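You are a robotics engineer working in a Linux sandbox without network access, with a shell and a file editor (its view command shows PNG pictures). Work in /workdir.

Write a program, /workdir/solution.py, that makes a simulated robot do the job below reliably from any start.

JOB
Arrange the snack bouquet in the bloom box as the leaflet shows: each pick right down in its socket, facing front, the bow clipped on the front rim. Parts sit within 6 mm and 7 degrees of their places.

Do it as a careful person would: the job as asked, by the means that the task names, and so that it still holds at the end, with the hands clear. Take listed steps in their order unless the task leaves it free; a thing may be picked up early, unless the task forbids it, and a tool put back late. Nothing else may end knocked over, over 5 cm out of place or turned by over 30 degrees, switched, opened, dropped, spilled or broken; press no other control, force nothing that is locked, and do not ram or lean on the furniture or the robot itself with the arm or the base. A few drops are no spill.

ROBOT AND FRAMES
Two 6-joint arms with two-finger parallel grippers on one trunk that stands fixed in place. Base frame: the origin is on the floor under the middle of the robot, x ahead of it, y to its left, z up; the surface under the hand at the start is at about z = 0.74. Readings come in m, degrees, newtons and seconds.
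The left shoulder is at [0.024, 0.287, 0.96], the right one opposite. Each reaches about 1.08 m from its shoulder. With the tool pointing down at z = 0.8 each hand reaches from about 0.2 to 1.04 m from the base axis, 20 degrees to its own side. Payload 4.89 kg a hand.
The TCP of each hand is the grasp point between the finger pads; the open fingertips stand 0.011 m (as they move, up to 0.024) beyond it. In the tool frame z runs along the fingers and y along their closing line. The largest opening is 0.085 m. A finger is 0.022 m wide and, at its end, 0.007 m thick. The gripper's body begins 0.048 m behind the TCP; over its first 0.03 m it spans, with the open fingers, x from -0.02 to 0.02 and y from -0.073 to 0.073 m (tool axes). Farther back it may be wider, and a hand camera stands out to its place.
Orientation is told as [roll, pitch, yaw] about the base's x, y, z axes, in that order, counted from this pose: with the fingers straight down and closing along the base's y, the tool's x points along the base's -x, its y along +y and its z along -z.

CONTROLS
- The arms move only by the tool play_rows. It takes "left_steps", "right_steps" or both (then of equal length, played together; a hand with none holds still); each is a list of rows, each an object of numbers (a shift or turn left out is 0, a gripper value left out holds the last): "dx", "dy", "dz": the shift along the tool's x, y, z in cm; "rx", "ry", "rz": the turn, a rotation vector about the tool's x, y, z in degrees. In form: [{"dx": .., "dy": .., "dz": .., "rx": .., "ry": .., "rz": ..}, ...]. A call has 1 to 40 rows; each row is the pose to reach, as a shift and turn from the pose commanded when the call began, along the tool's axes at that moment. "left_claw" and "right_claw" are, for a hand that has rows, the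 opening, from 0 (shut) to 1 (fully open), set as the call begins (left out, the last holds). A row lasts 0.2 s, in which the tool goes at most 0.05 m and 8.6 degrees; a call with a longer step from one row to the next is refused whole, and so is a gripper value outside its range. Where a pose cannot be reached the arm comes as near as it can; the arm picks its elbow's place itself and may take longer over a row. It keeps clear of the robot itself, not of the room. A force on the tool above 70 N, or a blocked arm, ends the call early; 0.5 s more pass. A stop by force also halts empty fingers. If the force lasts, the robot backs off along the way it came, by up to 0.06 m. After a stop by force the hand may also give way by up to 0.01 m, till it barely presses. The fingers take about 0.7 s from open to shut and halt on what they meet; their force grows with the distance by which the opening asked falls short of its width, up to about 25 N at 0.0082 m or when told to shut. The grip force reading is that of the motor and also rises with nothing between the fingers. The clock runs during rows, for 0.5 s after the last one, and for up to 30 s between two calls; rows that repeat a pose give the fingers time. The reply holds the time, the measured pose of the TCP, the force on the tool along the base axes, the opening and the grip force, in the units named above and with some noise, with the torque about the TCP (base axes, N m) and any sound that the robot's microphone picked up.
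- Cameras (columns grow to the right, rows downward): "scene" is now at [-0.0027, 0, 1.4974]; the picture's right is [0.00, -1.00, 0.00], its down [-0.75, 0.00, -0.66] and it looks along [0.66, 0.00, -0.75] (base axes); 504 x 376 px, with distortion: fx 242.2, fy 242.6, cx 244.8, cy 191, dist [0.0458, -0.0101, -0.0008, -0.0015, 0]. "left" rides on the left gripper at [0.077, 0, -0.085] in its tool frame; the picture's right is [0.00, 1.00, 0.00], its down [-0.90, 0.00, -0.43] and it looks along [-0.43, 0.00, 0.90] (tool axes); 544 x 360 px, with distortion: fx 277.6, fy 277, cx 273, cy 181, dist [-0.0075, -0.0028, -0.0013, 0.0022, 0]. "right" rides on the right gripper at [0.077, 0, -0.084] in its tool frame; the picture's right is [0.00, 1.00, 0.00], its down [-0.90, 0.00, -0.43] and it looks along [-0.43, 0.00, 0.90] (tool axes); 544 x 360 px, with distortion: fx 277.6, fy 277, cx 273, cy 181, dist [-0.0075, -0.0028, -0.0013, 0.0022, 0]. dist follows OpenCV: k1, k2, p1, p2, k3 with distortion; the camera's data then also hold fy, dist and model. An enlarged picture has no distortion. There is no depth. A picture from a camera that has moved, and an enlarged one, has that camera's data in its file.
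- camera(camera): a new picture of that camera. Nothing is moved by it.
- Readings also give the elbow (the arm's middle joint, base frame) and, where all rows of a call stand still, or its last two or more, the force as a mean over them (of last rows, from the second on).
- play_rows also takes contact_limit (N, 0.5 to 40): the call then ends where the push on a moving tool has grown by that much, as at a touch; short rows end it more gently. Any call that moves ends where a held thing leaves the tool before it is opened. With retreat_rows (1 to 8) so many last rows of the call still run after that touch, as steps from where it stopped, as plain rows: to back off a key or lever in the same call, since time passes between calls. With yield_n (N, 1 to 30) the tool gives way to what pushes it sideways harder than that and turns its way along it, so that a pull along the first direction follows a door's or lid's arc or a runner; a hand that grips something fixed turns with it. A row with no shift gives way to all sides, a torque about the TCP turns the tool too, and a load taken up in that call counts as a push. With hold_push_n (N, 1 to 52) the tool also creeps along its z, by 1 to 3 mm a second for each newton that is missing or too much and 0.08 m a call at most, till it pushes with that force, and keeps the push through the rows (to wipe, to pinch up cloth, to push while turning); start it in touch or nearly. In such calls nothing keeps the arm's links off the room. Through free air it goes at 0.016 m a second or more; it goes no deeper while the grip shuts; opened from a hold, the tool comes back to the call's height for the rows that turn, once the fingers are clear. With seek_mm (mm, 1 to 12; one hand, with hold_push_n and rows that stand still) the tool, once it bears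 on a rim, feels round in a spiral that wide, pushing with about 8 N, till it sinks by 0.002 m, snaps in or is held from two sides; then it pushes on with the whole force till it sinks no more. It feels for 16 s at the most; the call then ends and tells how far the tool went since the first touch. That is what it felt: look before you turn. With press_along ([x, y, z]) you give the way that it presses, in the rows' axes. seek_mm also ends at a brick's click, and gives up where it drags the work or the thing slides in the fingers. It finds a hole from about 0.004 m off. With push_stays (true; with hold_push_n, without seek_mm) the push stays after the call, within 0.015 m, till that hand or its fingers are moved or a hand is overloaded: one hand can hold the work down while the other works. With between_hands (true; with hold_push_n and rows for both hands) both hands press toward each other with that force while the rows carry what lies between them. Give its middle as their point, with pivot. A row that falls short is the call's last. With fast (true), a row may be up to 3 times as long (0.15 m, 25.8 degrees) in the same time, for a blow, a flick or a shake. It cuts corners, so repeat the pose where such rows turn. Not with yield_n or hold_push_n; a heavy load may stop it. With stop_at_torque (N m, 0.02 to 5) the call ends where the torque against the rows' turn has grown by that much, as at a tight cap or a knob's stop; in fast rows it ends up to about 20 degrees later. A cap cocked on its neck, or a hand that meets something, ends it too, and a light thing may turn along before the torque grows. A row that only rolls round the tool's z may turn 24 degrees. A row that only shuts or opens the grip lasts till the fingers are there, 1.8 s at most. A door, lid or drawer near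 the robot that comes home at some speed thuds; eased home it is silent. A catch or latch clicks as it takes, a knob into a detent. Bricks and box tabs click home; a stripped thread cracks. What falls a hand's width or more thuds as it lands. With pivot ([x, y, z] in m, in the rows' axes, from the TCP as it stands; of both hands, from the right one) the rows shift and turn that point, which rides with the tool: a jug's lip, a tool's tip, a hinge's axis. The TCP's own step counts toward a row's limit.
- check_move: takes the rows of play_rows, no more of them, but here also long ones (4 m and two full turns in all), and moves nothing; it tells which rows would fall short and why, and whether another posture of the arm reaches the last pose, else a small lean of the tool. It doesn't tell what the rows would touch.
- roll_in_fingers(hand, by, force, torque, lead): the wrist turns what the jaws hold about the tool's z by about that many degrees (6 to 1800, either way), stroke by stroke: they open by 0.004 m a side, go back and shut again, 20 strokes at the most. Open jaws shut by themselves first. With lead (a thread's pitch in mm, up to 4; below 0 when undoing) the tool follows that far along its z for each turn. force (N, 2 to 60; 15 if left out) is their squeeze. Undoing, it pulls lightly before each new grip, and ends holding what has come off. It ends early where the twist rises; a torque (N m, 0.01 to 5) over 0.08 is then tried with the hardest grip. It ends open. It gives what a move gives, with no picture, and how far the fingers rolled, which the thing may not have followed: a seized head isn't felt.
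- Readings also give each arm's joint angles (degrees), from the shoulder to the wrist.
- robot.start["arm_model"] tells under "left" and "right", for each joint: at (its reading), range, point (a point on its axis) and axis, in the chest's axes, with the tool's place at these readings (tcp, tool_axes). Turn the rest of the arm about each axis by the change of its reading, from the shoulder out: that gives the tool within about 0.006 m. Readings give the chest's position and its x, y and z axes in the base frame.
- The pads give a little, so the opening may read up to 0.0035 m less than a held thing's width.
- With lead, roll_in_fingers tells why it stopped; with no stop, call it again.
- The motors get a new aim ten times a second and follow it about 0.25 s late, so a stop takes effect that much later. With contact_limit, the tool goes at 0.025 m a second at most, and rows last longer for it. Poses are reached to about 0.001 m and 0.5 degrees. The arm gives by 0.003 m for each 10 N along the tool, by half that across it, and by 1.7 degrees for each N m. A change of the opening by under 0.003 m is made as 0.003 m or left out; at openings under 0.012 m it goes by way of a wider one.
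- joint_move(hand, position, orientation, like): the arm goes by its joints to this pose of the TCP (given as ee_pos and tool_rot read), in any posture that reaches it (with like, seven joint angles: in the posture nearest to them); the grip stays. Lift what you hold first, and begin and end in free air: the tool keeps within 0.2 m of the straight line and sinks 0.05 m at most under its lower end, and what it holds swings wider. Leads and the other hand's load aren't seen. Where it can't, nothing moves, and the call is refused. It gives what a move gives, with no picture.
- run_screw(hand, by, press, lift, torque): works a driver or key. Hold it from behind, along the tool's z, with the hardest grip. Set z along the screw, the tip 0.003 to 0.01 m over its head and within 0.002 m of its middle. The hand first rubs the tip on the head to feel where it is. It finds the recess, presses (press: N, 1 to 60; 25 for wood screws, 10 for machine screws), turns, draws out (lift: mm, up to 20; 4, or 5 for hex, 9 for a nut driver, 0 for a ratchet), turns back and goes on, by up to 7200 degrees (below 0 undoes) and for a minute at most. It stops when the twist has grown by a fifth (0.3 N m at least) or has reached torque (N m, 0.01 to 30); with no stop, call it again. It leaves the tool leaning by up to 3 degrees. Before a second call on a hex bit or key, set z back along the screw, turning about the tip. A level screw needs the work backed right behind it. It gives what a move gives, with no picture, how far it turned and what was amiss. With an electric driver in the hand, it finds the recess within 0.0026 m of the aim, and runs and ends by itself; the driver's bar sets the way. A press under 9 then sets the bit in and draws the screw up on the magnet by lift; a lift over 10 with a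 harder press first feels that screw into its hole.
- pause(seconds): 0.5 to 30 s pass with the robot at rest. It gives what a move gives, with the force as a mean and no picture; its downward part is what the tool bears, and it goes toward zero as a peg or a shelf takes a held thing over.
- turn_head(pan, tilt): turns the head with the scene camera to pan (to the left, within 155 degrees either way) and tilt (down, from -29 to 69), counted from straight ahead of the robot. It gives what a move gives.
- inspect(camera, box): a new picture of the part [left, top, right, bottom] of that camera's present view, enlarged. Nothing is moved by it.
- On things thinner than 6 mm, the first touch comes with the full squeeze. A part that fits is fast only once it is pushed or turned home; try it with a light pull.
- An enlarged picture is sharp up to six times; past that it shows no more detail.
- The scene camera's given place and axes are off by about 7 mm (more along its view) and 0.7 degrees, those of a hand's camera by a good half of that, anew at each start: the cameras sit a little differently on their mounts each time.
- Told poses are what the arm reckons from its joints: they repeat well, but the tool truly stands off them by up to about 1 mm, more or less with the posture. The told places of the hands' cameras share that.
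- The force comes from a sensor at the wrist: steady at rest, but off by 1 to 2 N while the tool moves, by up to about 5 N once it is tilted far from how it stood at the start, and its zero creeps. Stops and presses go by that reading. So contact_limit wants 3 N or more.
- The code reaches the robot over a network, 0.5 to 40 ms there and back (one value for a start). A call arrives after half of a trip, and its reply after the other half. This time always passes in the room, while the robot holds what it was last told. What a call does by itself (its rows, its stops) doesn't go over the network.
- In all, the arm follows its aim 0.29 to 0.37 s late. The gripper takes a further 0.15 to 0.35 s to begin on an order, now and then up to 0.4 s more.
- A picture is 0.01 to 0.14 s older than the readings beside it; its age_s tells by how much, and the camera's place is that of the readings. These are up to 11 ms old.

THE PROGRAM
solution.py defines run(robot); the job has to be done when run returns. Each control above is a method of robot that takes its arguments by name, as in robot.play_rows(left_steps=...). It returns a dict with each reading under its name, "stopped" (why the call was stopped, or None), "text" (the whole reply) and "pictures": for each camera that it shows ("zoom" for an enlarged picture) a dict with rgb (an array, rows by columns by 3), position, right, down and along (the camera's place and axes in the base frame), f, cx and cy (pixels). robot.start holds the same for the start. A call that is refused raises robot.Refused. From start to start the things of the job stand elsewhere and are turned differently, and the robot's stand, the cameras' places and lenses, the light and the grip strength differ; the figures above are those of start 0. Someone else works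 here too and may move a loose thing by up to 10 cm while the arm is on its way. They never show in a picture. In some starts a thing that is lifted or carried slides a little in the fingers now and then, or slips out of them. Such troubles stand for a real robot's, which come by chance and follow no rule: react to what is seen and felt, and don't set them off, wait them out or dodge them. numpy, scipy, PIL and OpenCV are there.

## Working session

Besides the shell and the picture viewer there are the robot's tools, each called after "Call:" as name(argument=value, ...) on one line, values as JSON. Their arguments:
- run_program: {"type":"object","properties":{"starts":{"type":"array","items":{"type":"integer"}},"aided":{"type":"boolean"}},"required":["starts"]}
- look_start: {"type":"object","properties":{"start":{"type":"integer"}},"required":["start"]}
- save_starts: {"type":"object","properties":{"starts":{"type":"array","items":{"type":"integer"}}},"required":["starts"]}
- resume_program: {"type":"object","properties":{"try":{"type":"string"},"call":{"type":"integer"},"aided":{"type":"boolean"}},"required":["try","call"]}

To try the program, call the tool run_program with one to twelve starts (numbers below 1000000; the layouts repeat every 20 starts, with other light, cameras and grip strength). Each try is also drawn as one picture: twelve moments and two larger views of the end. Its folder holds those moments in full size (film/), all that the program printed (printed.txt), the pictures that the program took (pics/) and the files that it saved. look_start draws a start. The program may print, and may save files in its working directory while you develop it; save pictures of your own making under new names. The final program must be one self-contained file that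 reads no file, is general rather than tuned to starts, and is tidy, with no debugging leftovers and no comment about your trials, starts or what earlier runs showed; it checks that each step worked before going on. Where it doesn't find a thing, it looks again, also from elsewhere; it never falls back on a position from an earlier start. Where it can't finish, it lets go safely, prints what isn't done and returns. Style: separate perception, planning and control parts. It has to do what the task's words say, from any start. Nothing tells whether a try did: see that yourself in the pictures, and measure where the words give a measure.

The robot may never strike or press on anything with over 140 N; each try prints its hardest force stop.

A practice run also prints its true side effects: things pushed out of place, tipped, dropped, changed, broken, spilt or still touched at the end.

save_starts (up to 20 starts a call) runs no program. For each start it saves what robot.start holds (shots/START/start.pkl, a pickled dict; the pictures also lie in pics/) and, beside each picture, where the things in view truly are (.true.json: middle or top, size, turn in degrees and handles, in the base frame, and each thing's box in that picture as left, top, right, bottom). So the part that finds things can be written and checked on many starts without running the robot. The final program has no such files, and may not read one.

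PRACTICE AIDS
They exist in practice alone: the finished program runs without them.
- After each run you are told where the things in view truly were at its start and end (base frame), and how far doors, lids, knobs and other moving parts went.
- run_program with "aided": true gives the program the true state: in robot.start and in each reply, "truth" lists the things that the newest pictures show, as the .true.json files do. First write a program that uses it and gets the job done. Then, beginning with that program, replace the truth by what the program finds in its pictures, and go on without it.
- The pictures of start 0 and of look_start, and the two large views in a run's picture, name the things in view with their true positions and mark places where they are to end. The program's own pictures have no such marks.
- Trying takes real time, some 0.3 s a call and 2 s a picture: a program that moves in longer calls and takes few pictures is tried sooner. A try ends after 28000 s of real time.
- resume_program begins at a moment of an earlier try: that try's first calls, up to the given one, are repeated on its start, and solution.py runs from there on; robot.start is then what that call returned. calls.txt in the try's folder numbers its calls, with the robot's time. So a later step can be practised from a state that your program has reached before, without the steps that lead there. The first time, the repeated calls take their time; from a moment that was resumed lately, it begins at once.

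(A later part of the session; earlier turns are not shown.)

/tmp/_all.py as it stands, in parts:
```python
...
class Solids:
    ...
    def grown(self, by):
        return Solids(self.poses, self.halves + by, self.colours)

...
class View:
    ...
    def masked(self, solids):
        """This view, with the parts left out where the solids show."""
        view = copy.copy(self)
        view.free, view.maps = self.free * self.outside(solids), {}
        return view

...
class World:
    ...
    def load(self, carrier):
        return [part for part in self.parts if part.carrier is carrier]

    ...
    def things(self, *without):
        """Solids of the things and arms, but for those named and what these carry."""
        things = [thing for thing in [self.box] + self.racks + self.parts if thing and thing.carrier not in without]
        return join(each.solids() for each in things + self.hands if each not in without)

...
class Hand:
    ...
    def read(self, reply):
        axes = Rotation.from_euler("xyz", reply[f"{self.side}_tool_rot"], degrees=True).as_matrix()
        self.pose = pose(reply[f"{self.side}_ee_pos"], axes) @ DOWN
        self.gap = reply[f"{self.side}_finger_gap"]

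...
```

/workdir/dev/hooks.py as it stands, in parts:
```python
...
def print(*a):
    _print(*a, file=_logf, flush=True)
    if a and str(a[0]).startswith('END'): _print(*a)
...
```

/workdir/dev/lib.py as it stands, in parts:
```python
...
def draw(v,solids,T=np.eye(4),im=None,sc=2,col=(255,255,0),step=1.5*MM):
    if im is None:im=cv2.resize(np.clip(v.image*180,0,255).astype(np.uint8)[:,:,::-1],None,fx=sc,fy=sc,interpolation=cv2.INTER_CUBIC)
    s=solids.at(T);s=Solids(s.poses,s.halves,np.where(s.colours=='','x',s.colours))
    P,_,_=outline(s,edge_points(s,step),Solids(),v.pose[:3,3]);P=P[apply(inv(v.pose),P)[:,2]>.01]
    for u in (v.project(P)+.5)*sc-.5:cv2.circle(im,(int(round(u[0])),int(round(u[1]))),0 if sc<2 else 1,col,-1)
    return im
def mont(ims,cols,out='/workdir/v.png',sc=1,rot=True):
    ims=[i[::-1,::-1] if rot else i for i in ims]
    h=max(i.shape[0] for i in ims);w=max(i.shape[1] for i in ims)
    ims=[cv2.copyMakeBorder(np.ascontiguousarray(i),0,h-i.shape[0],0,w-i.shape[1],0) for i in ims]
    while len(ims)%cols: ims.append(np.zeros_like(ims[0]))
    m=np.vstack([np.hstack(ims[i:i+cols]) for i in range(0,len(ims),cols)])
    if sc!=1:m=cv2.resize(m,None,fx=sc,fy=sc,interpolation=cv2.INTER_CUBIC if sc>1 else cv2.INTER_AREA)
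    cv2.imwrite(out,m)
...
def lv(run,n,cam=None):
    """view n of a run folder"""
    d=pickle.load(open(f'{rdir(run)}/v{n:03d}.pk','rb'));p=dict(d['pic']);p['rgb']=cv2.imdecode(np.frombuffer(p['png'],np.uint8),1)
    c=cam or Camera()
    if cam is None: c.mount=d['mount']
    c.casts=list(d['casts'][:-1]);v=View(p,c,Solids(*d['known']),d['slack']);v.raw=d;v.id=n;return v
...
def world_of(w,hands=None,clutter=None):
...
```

```bash
cd /workdir && grep -n 'study\|find_lying\|hunt\|lose\|place\|plan_rescue\|^[a-z]' runs/016_start9/log.txt | head -50 | cut -c1-150; echo; grep -n 'study\|find_lying\|hunt\|lose\|place\|plan_rescue\|^[a-z]' runs/016_start14/log.txt | head -50 | cut -c1-150
```

```text
16:  112 c53   lose pink daisy
17:  112 c53   find_lying v20-22 pink daisy -> (<[ 621. -361.  770.] 166> 0.699) 
21:  133 c60   lose coconut
22:  133 c60   find_lying v23-25 coconut -> (<[645. 158. 739.] 45> 0.467) 
23:  133 c60  place pink daisy
25:  133 c60    study pink daisy
26:  156 c67     find_lying v26-28 pink daisy -> (<[ 580. -324.  755.] -59> 0.031) [3s]
27:  156 c67     lose pink daisy
28:  156 c67     EXC in study Trouble the pink daisy is not where it lay
30:pink daisy: the pink daisy is not where it lay
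31:  156 c67   hunt pink daisy
32:  173 c73    find_lying v29-31 pink daisy -> (<[ 620. -362.  769.] 167> 0.735) 
34:  173 c73    study pink daisy
35:  195 c80     find_lying v32-34 pink daisy -> (<[ 582. -319.  732.] -61> 0.032) 
36:  195 c80     lose pink daisy
37:  195 c80     EXC in study Trouble the pink daisy is not where it lay
39:pink daisy: the pink daisy is not where it lay
40:  195 c80   hunt pink daisy
41:  212 c86    find_lying v35-37 pink daisy -> (<[ 621. -362.  769.] 166> 0.736) 
43:  212 c86    study pink daisy
44:  234 c93     find_lying v38-40 pink daisy -> (<[ 577. -317.  746.] -65> 0.032) 
45:  234 c93     lose pink daisy
46:  234 c93     EXC in study Trouble the pink daisy is not where it lay
48:pink daisy: the pink daisy is not where it lay
49:  234 c93   hunt pink daisy
50:  250 c99    find_lying v41-43 pink daisy -> (<[ 621. -361.  770.] 167> 0.736) 
52:  250 c99    study pink daisy
53:  273 c106     find_lying v44-46 pink daisy -> (<[ 585. -324.  736.] -59> 0.030) [3s]
54:  273 c106     lose pink daisy
55:  273 c106     EXC in study Trouble the pink daisy is not where it lay
57:pink daisy: the pink daisy is not where it lay
58:  273 c106  place coconut
60:  273 c106    study coconut
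61:  297 c113     find_lying v47-49 coconut -> (<[637. 156. 765.] 42> 0.500) 
63:  297 c113    plan_rescue coconut -> (left <[  0. -25.  77.] 180> 0.038 0.052) 
64:  317 c119    closed left 38.0 35.1 [-1.2, 0.3, 0.2]
72:  354 c132    closed right 14.0 34.4 [0.1, -1.3, 1.1]
87:home 4.706581369954948 0.00039724854064672303
88:  429 c160  place bow
91:  447 c167    closed right 56.800000000000004 34.4 [-0.8, 0.4, 3.9]
103:bow: the bow did not go into its seat
104:  499 c192   closed right 56.800000000000004 34.6 [-0.2, 0.1, 0.1]
118:bow: the bow did not go into its seat
119:  557 c218   closed right 56.800000000000004 34.2 [-0.3, -0.3, -4.8]
129:bow: the bloom box is not where it was
130:  583 c230   closed right 56.800000000000004 33.7 [0.4, 1.0, -8.7]
138:bow: the bloom box is not where it was
139:  600 c239   closed right 56.800000000000004 34.2 [-0.3, 1.0, -8.9]
142:  607 c242    lose bow

16:  109 c51   lose white daisy
17:  109 c51   find_lying v20-22 white daisy -> (<[ 666. -360.  768.] -160> 0.724) 
21:  128 c58   lose coconut
22:  128 c58   lose coconut
23:  128 c58   find_lying v23-25 coconut -> (<[558. 310. 740.] 19> 0.569) 
24:  128 c58   find_lying v23-25 coconut -> (<[507. 203. 739.] -88> 0.486) 
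25:  128 c58  place white daisy
27:  128 c58    study white daisy
28:  150 c65     find_lying v26-28 white daisy -> (<[ 698. -326.  762.] 133> 0.296) 
30:  150 c65     lose white daisy
31:  150 c65     EXC in study Trouble the white daisy is not where it lay
33:white daisy: the white daisy is not where it lay
34:  150 c65   hunt white daisy
35:  169 c71    find_lying v29-31 white daisy -> (<[ 666. -360.  769.] -160> 0.735) 
37:  169 c71    study white daisy
38:  186 c77     find_lying v32-34 white daisy -> (<[ 698. -325.  766.] 133> 0.296) 
40:  186 c77     lose white daisy
41:  186 c77     EXC in study Trouble the white daisy is not where it lay
43:white daisy: the white daisy is not where it lay
44:  186 c77   hunt white daisy
45:  204 c83    find_lying v35-37 white daisy -> (<[ 666. -360.  768.] -161> 0.733) 
47:  204 c83    study white daisy
48:  220 c89     find_lying v38-40 white daisy -> (<[ 676. -318.  748.] 169> 0.308) 
50:  220 c89    EXC in plan_rescue Trouble no way to pick up the white daisy where it lies
52:white daisy: no way to pick up the white daisy where it lies
54:  220 c89    study white daisy
55:  238 c96     find_lying v41-43 white daisy -> (<[ 682. -325.  788.] 144> 0.341) 
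57:  238 c96     lose white daisy
58:  238 c96     EXC in study Trouble the white daisy is not where it lay
60:white daisy: the white daisy is not where it lay
61:  238 c96  place coconut
63:  238 c96    study coconut
64:  257 c103     find_lying v44-46 coconut -> (<[509. 204. 738.] -91> 0.721) [3s]
66:  257 c103    EXC in plan_rescue Trouble no way to pick up the coconut where it lies
68:coconut: no way to pick up the coconut where it lies
70:  257 c103    study coconut
71:  274 c109     find_lying v47-49 coconut -> (<[559. 311. 738.] 22> 0.729) 
73:  274 c109    plan_rescue coconut -> (left <[  0. -25.  91.] 0> 0.038 0.052) 
74:  292 c115    closed left 37.199999999999996 32.5 [-0.3, -0.3, 0.6]
82:  331 c129    closed right 14.1 32.1 [-0.5, 2.7, 0.6]
94:home 2.5981430898171394 0.0001363266925230727
95:  396 c155  place coconut
97:  396 c155    study coconut
98:  415 c163     find_lying v59-61 coconut -> (<[509. 205. 742.] -90> 0.724) 
100:  415 c163    plan_rescue coconut -> (right <[  0. -24.  32.] 0> 0.008 0.022) 
101:  442 c171    closed right 0.0 25.7 [0.0, -0.3, 0.5]
103:  447 c173    EXC in pick_up Trouble the fingers did not close on the coconut
104:coconut: the fingers did not close on the coconut
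106:  447 c173    study coconut
107:  469 c182     find_lying v63-65 coconut -> (<[509. 203. 740.] -90> 0.740) 
```

```bash
cd /workdir && cat > /tmp/t.py <<'E'
exec(open('/workdir/dev/lib.py').read())
ims=[]
for run,ns in (('016_start9',(26,27,28)),('016_start14',(26,27,28))):
  for n in ns:
    v=lv(run,n);W=world_of(v.raw['world']);part=[p for p in W.load(None) if 'daisy' in p.model.name][0]
    st=W.things(*W.hands,part);m=v.masked(st[st.colours!='wood'].grown(.002))
    im=draw(v,part.model.solids,part.pose,sc=1).astype(float);im[m.free<.5]*=.55;im[v.free<.5]*=np.array([1.5,.8,.8]);ims.append(im.clip(0,255).astype(np.uint8))
mont(ims,3)
E
python3 /tmp/t.py
```

```text
(no output)
```

View /workdir/v.png

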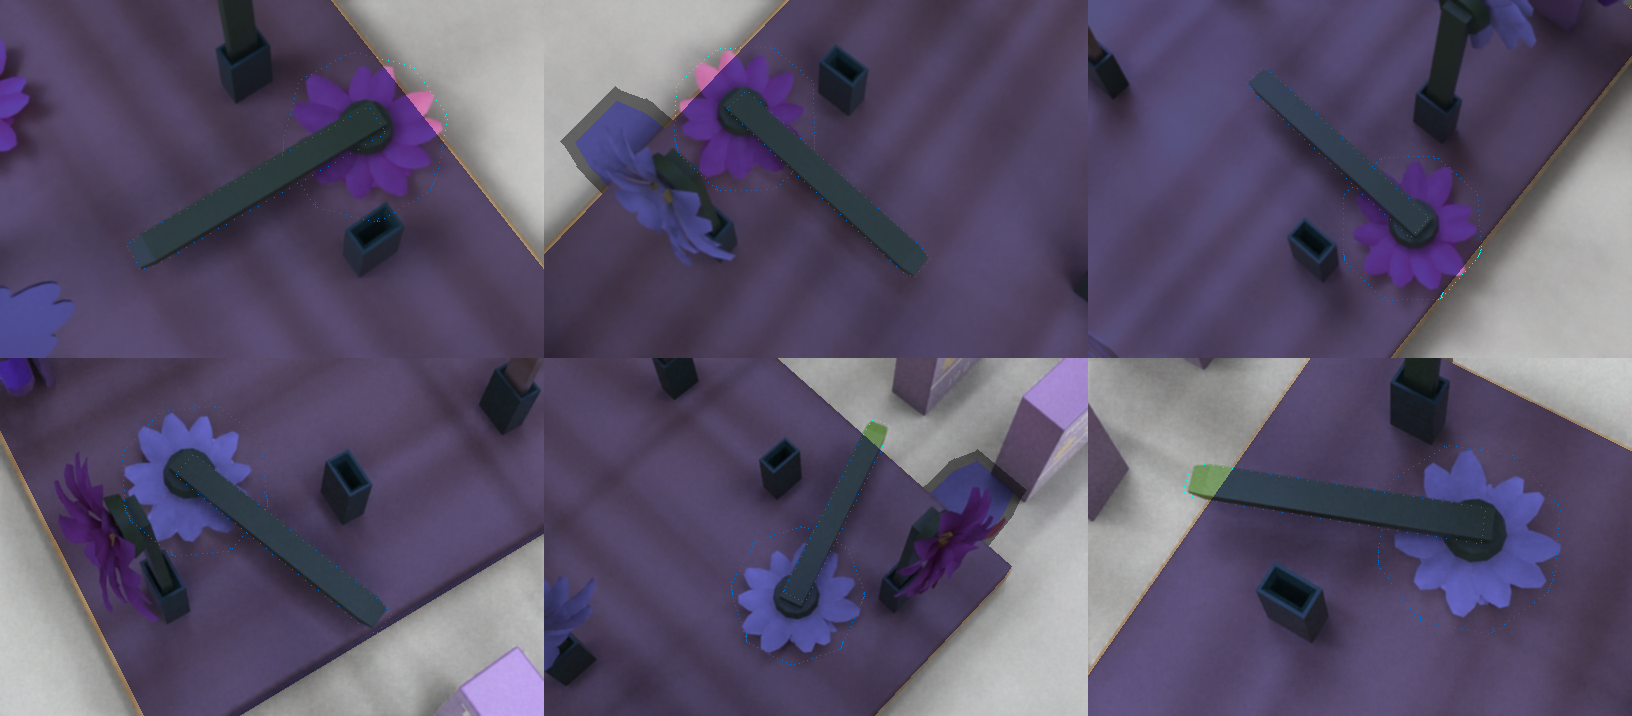

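```bash
cd /workdir && sed -n 95,135p runs/016_start14/log.txt | cut -c1-150; cat > /tmp/t.py <<'E'
exec(open('/workdir/dev/lib.py').read())
ims=[]
run='016_start14'
for n in (59,60,61,62,63,66):
    v=lv(run,n);W=world_of(v.raw['world']);part=[p for p in W.load(None) if 'coconut' in p.model.name][0]
    if n in(62,66):print(part.pose,[t for t in v.raw['truth'] if 'coconut pick' in t['name']], v.raw['hands']['right'])
    ims.append(draw(v,part.model.solids,part.pose,sc=1))
mont(ims,3)
E
python3 /tmp/t.py
```

```text
  396 c155  place coconut
  396 c155   pick_up coconut
  396 c155    study coconut
  415 c163     find_lying v59-61 coconut -> (<[509. 205. 742.] -90> 0.724) 
  415 c163     fit v59-61 -> Fit([508.71 204.01 742.7 ] -89.7 sh 0.97 n 126) 
  415 c163    plan_rescue coconut -> (right <[  0. -24.  32.] 0> 0.008 0.022) 
  442 c171    closed right 0.0 25.7 [0.0, -0.3, 0.5]
  442 c171    withdraw right
  447 c173    EXC in pick_up Trouble the fingers did not close on the coconut
coconut: the fingers did not close on the coconut
  447 c173   pick_up coconut
  447 c173    study coconut
  469 c182     find_lying v63-65 coconut -> (<[509. 203. 740.] -90> 0.740) 
  469 c182     fit v63-65 -> Fit([508.65 202.91 742.4 ] -89.1 sh 0.98 n 127) 
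  469 c182    plan_rescue coconut -> (right <[  0. -24.  32.] 0> 0.008 0.022) 
  495 c190    closed right 0.0 26.0 [0.3, -0.1, 1.4]
  495 c190    withdraw right
  501 c192    EXC in pick_up Trouble the fingers did not close on the coconut
coconut: the fingers did not close on the coconut
  501 c192   pick_up coconut
  501 c192    study coconut
  522 c201     find_lying v67-69 coconut -> (<[510. 199. 739.] -86> 0.733) 
  522 c201     fit v67-69 -> Fit([508.85 199.26 742.05] -87.4 sh 0.98 n 129) 
  522 c201    plan_rescue coconut -> (right <[  0. -24.  32.] 0> 0.008 0.022) 
  549 c209    closed right 0.0 22.5 [-0.2, -0.2, 1.8]
  549 c209    withdraw right
  554 c211    EXC in pick_up Trouble the fingers did not close on the coconut
coconut: the fingers did not close on the coconut
  554 c211   pick_up coconut
  554 c211    study coconut
  576 c220     find_lying v71-73 coconut -> (<[509. 195. 744.] -87> 0.743) [4s]
  576 c220     fit v71-73 -> Fit([509.22 194.17 742.55] -85.6 sh 0.97 n 127) 
  576 c220    plan_rescue coconut -> (right <[  0. -24.  32.] 0> 0.008 0.022) 
  603 c228    closed right 0.0 25.4 [0.9, -0.7, 0.1]
  603 c228    withdraw right
  609 c230    EXC in pick_up Trouble the fingers did not close on the coconut
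coconut: the fingers did not close on the coconut
  609 c230  place bow
  609 c230   take right bow
  617 c234    fit v75-75 -> Fit([ 709.05 -272.24  740.  ] -90.1 sh 0.95 n 164) 
  628 c238    closed right 56.599999999999994 31.8 [1.1, 0.1, 0.8]
[[ 0.01 -0.    1.    0.51]
 [-1.   -0.06  0.01  0.2 ]
 [ 0.06 -1.   -0.    0.74]
 [ 0.    0.    0.    1.  ]] [{'name': 'coconut pick', 'centre': [0.583, -0.037, 0.852], 'size': [0.038, 0.014, 0.162], 'yaw': 67.0, 'tilt': 24, 'foot_top_z': [0.77, 0.934]}, {'name': 'coconut pick', 'centre': [0.59, 0.204, 0.747], 'size': [0.038, 0.014, 0.162], 'yaw': -90.0, 'tilt': 90, 'foot_top_z': [0.74, 0.754]}] (array([[-1.  , -0.01, -0.  ,  0.54],
       [-0.01,  1.  , -0.06,  0.21],
       [ 0.  , -0.06, -1.  ,  0.81],
       [ 0.  ,  0.  ,  0.  ,  1.  ]]), 0.022)
[[ 0.02  0.    1.    0.51]
 [-1.   -0.09  0.02  0.2 ]
 [ 0.09 -1.    0.    0.74]
 [ 0.    0.    0.    1.  ]] [{'name': 'coconut pick', 'centre': [0.583, -0.037, 0.852], 'size': [0.038, 0.014, 0.162], 'yaw': 67.0, 'tilt': 24, 'foot_top_z': [0.77, 0.934]}, {'name': 'coconut pick', 'centre': [0.59, 0.204, 0.747], 'size': [0.038, 0.014, 0.162], 'yaw': -89.0, 'tilt': 90, 'foot_top_z': [0.74, 0.754]}] (array([[-1.  , -0.02,  0.01,  0.54],
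       [-0.02,  1.  , -0.09,  0.21],
       [-0.01, -0.09, -1.  ,  0.81],
       [ 0.  ,  0.  ,  0.  ,  1.  ]]), 0.022)
```

View /workdir/v.png

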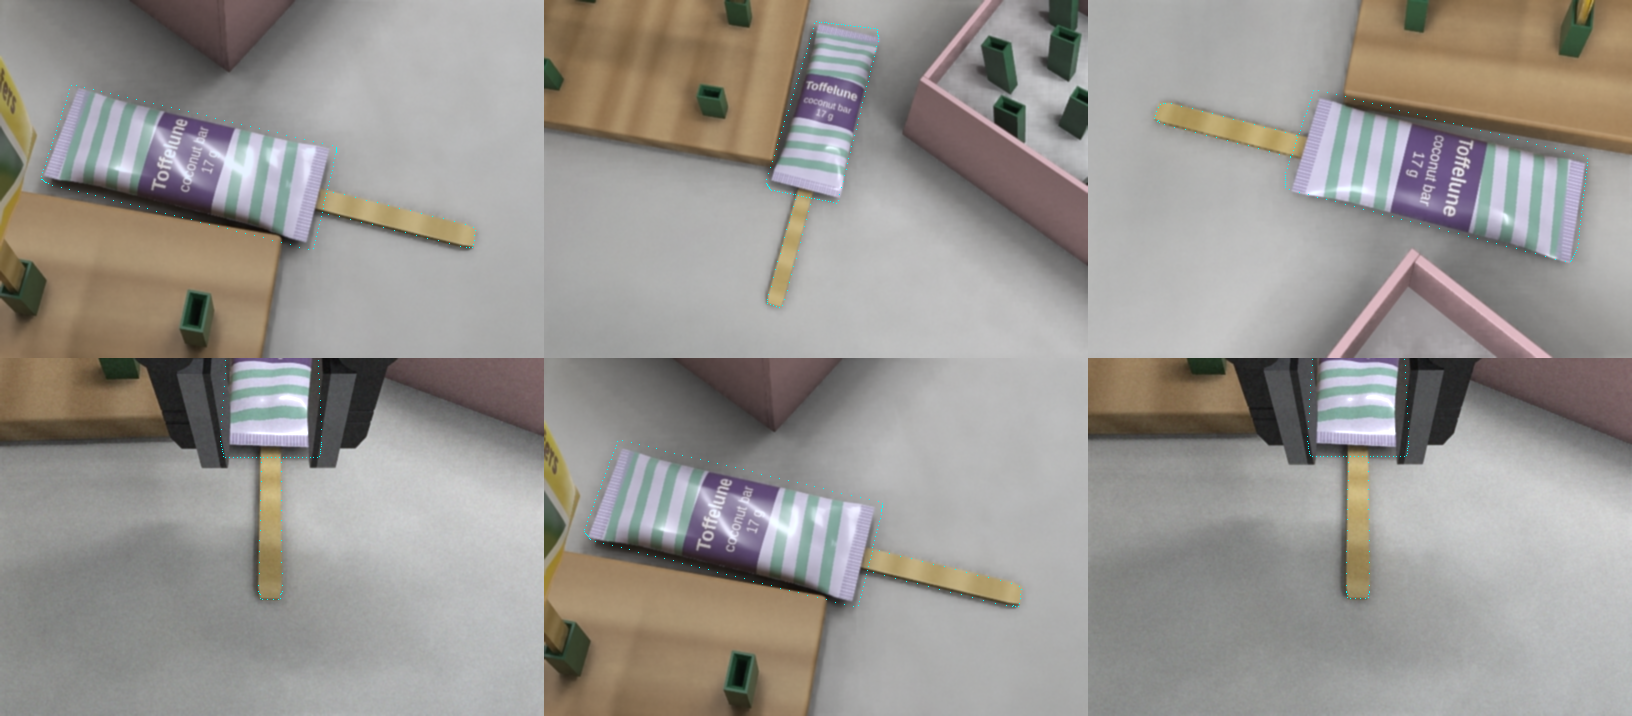

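```bash
cd /workdir && sed -n 20,52p runs/016_start12/log.txt | cut -c1-150; grep -n 'closed' runs/015_start15/log.txt | cut -c1-70 | awk '{print $5}' | tr '\n' ' '; grep -c . runs/015_start15/log.txt; grep 'audit' -A2 runs/015_start15/log.txt | grep fit | cut -c1-120
```

```text
  130 c59   fit v23-25 -> Fit([628.42 195.62 740.  ] -88.2 sh 0.91 n 335) 
  130 c59   lose coconut
  130 c59   find_lying v23-25 coconut -> (<[419. 226. 777.] 82> 0.328) 
  130 c59  place pink daisy
  130 c59   pick_up pink daisy
  130 c59    study pink daisy
  150 c66     find_lying v26-28 pink daisy -> (<[ 460. -307.  754.] 173> 0.740) 
  150 c66     fit v26-28 -> Fit([ 459.95 -304.22  756.34] 172.0 sh 0.86 n 225) 
  150 c66    plan_rescue pink daisy -> (left <[ 0. 19. 32.] 0> 0.008 0.022) 
  158 c68    route 6 0.15 0.1s [30.   27.33]
  180 c76    closed left 3.8 27.0 [0.2, 1.0, 0.4]
  184 c77   hand_over left pink daisy
  195 c80    gauge left pink daisy
  203 c85     fit v30-32 -> Fit([342.15  34.26 868.24] 0.3 sh 0.17 n 13) 
  203 c85     fit v30-32 -> Fit([339.22  54.41 858.24] -0.9 sh 0.56 n 68) 
  203 c85     fit v30-32 -> Fit([342.36  54.27 858.02] -0.3 sh 0.53 n 58) 
  203 c85     fit v30-32 -> Fit([338.95  54.09 858.48] -0.7 sh 0.46 n 58) 
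  203 c85    gauge moved [-1.47 -1.93 -1.06] [ 2.78 -0.59 -0.73] gap 3.8
  217 c90    closed right 10.200000000000001 30.3 [-4.9, 1.8, 1.2]
  217 c90    withdraw left
  228 c93   set_in right pink daisy
  233 c94    gauge right pink daisy
  250 c103     fit v33-35 -> Fit([381.77  -2.   829.9 ] 89.6 sh 0.55 n 98) 
  250 c103     fit v33-35 -> Fit([381.76  -1.81 829.58] 89.8 sh 0.52 n 84) 
  250 c103     fit v33-35 -> Fit([381.69  -1.58 828.81] 89.6 sh 0.49 n 77) 
  250 c103     fit v33-35 -> Fit([381.77  -1.82 829.57] 89.9 sh 0.53 n 83) 
  250 c103    gauge moved [-0.11 -1.09 -0.33] [ 1.07 -0.56  0.41] gap 7.7
  260 c107    fit v36-36 -> Fit([571.07 -22.05 740.  ] 138.6 sh 0.82 n 232) 
  262 c109    fit v37-37 -> Fit([570.81 -22.02 740.  ] 138.6 sh 0.81 n 220) 
  280 c116    touch, left [-0.41  1.03 10.44] F [1.2, -0.5, 0.9] gap 0.0077
home 1.652098489542233 0.0014626288841907591
  286 c118  place coconut
  286 c118   pick_up coconut
right right right right right right right left left left left left left left left right right right right right right right right right 321
  561 c210   fit v50-53 -> Fit([481.9   85.82 740.  ] 162.9 sh 0.94 n 1723) 
  918 c336   fit v72-75 -> Fit([481.91  86.05 740.  ] 162.9 sh 0.92 n 1161) 
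 1327 c488   fit v100-103 -> Fit([481.75  86.   740.  ] 162.9 sh 0.90 n 749) 
 1641 c600   fit v122-125 -> Fit([481.69  85.64 740.  ] 162.9 sh 0.89 n 593) 
```

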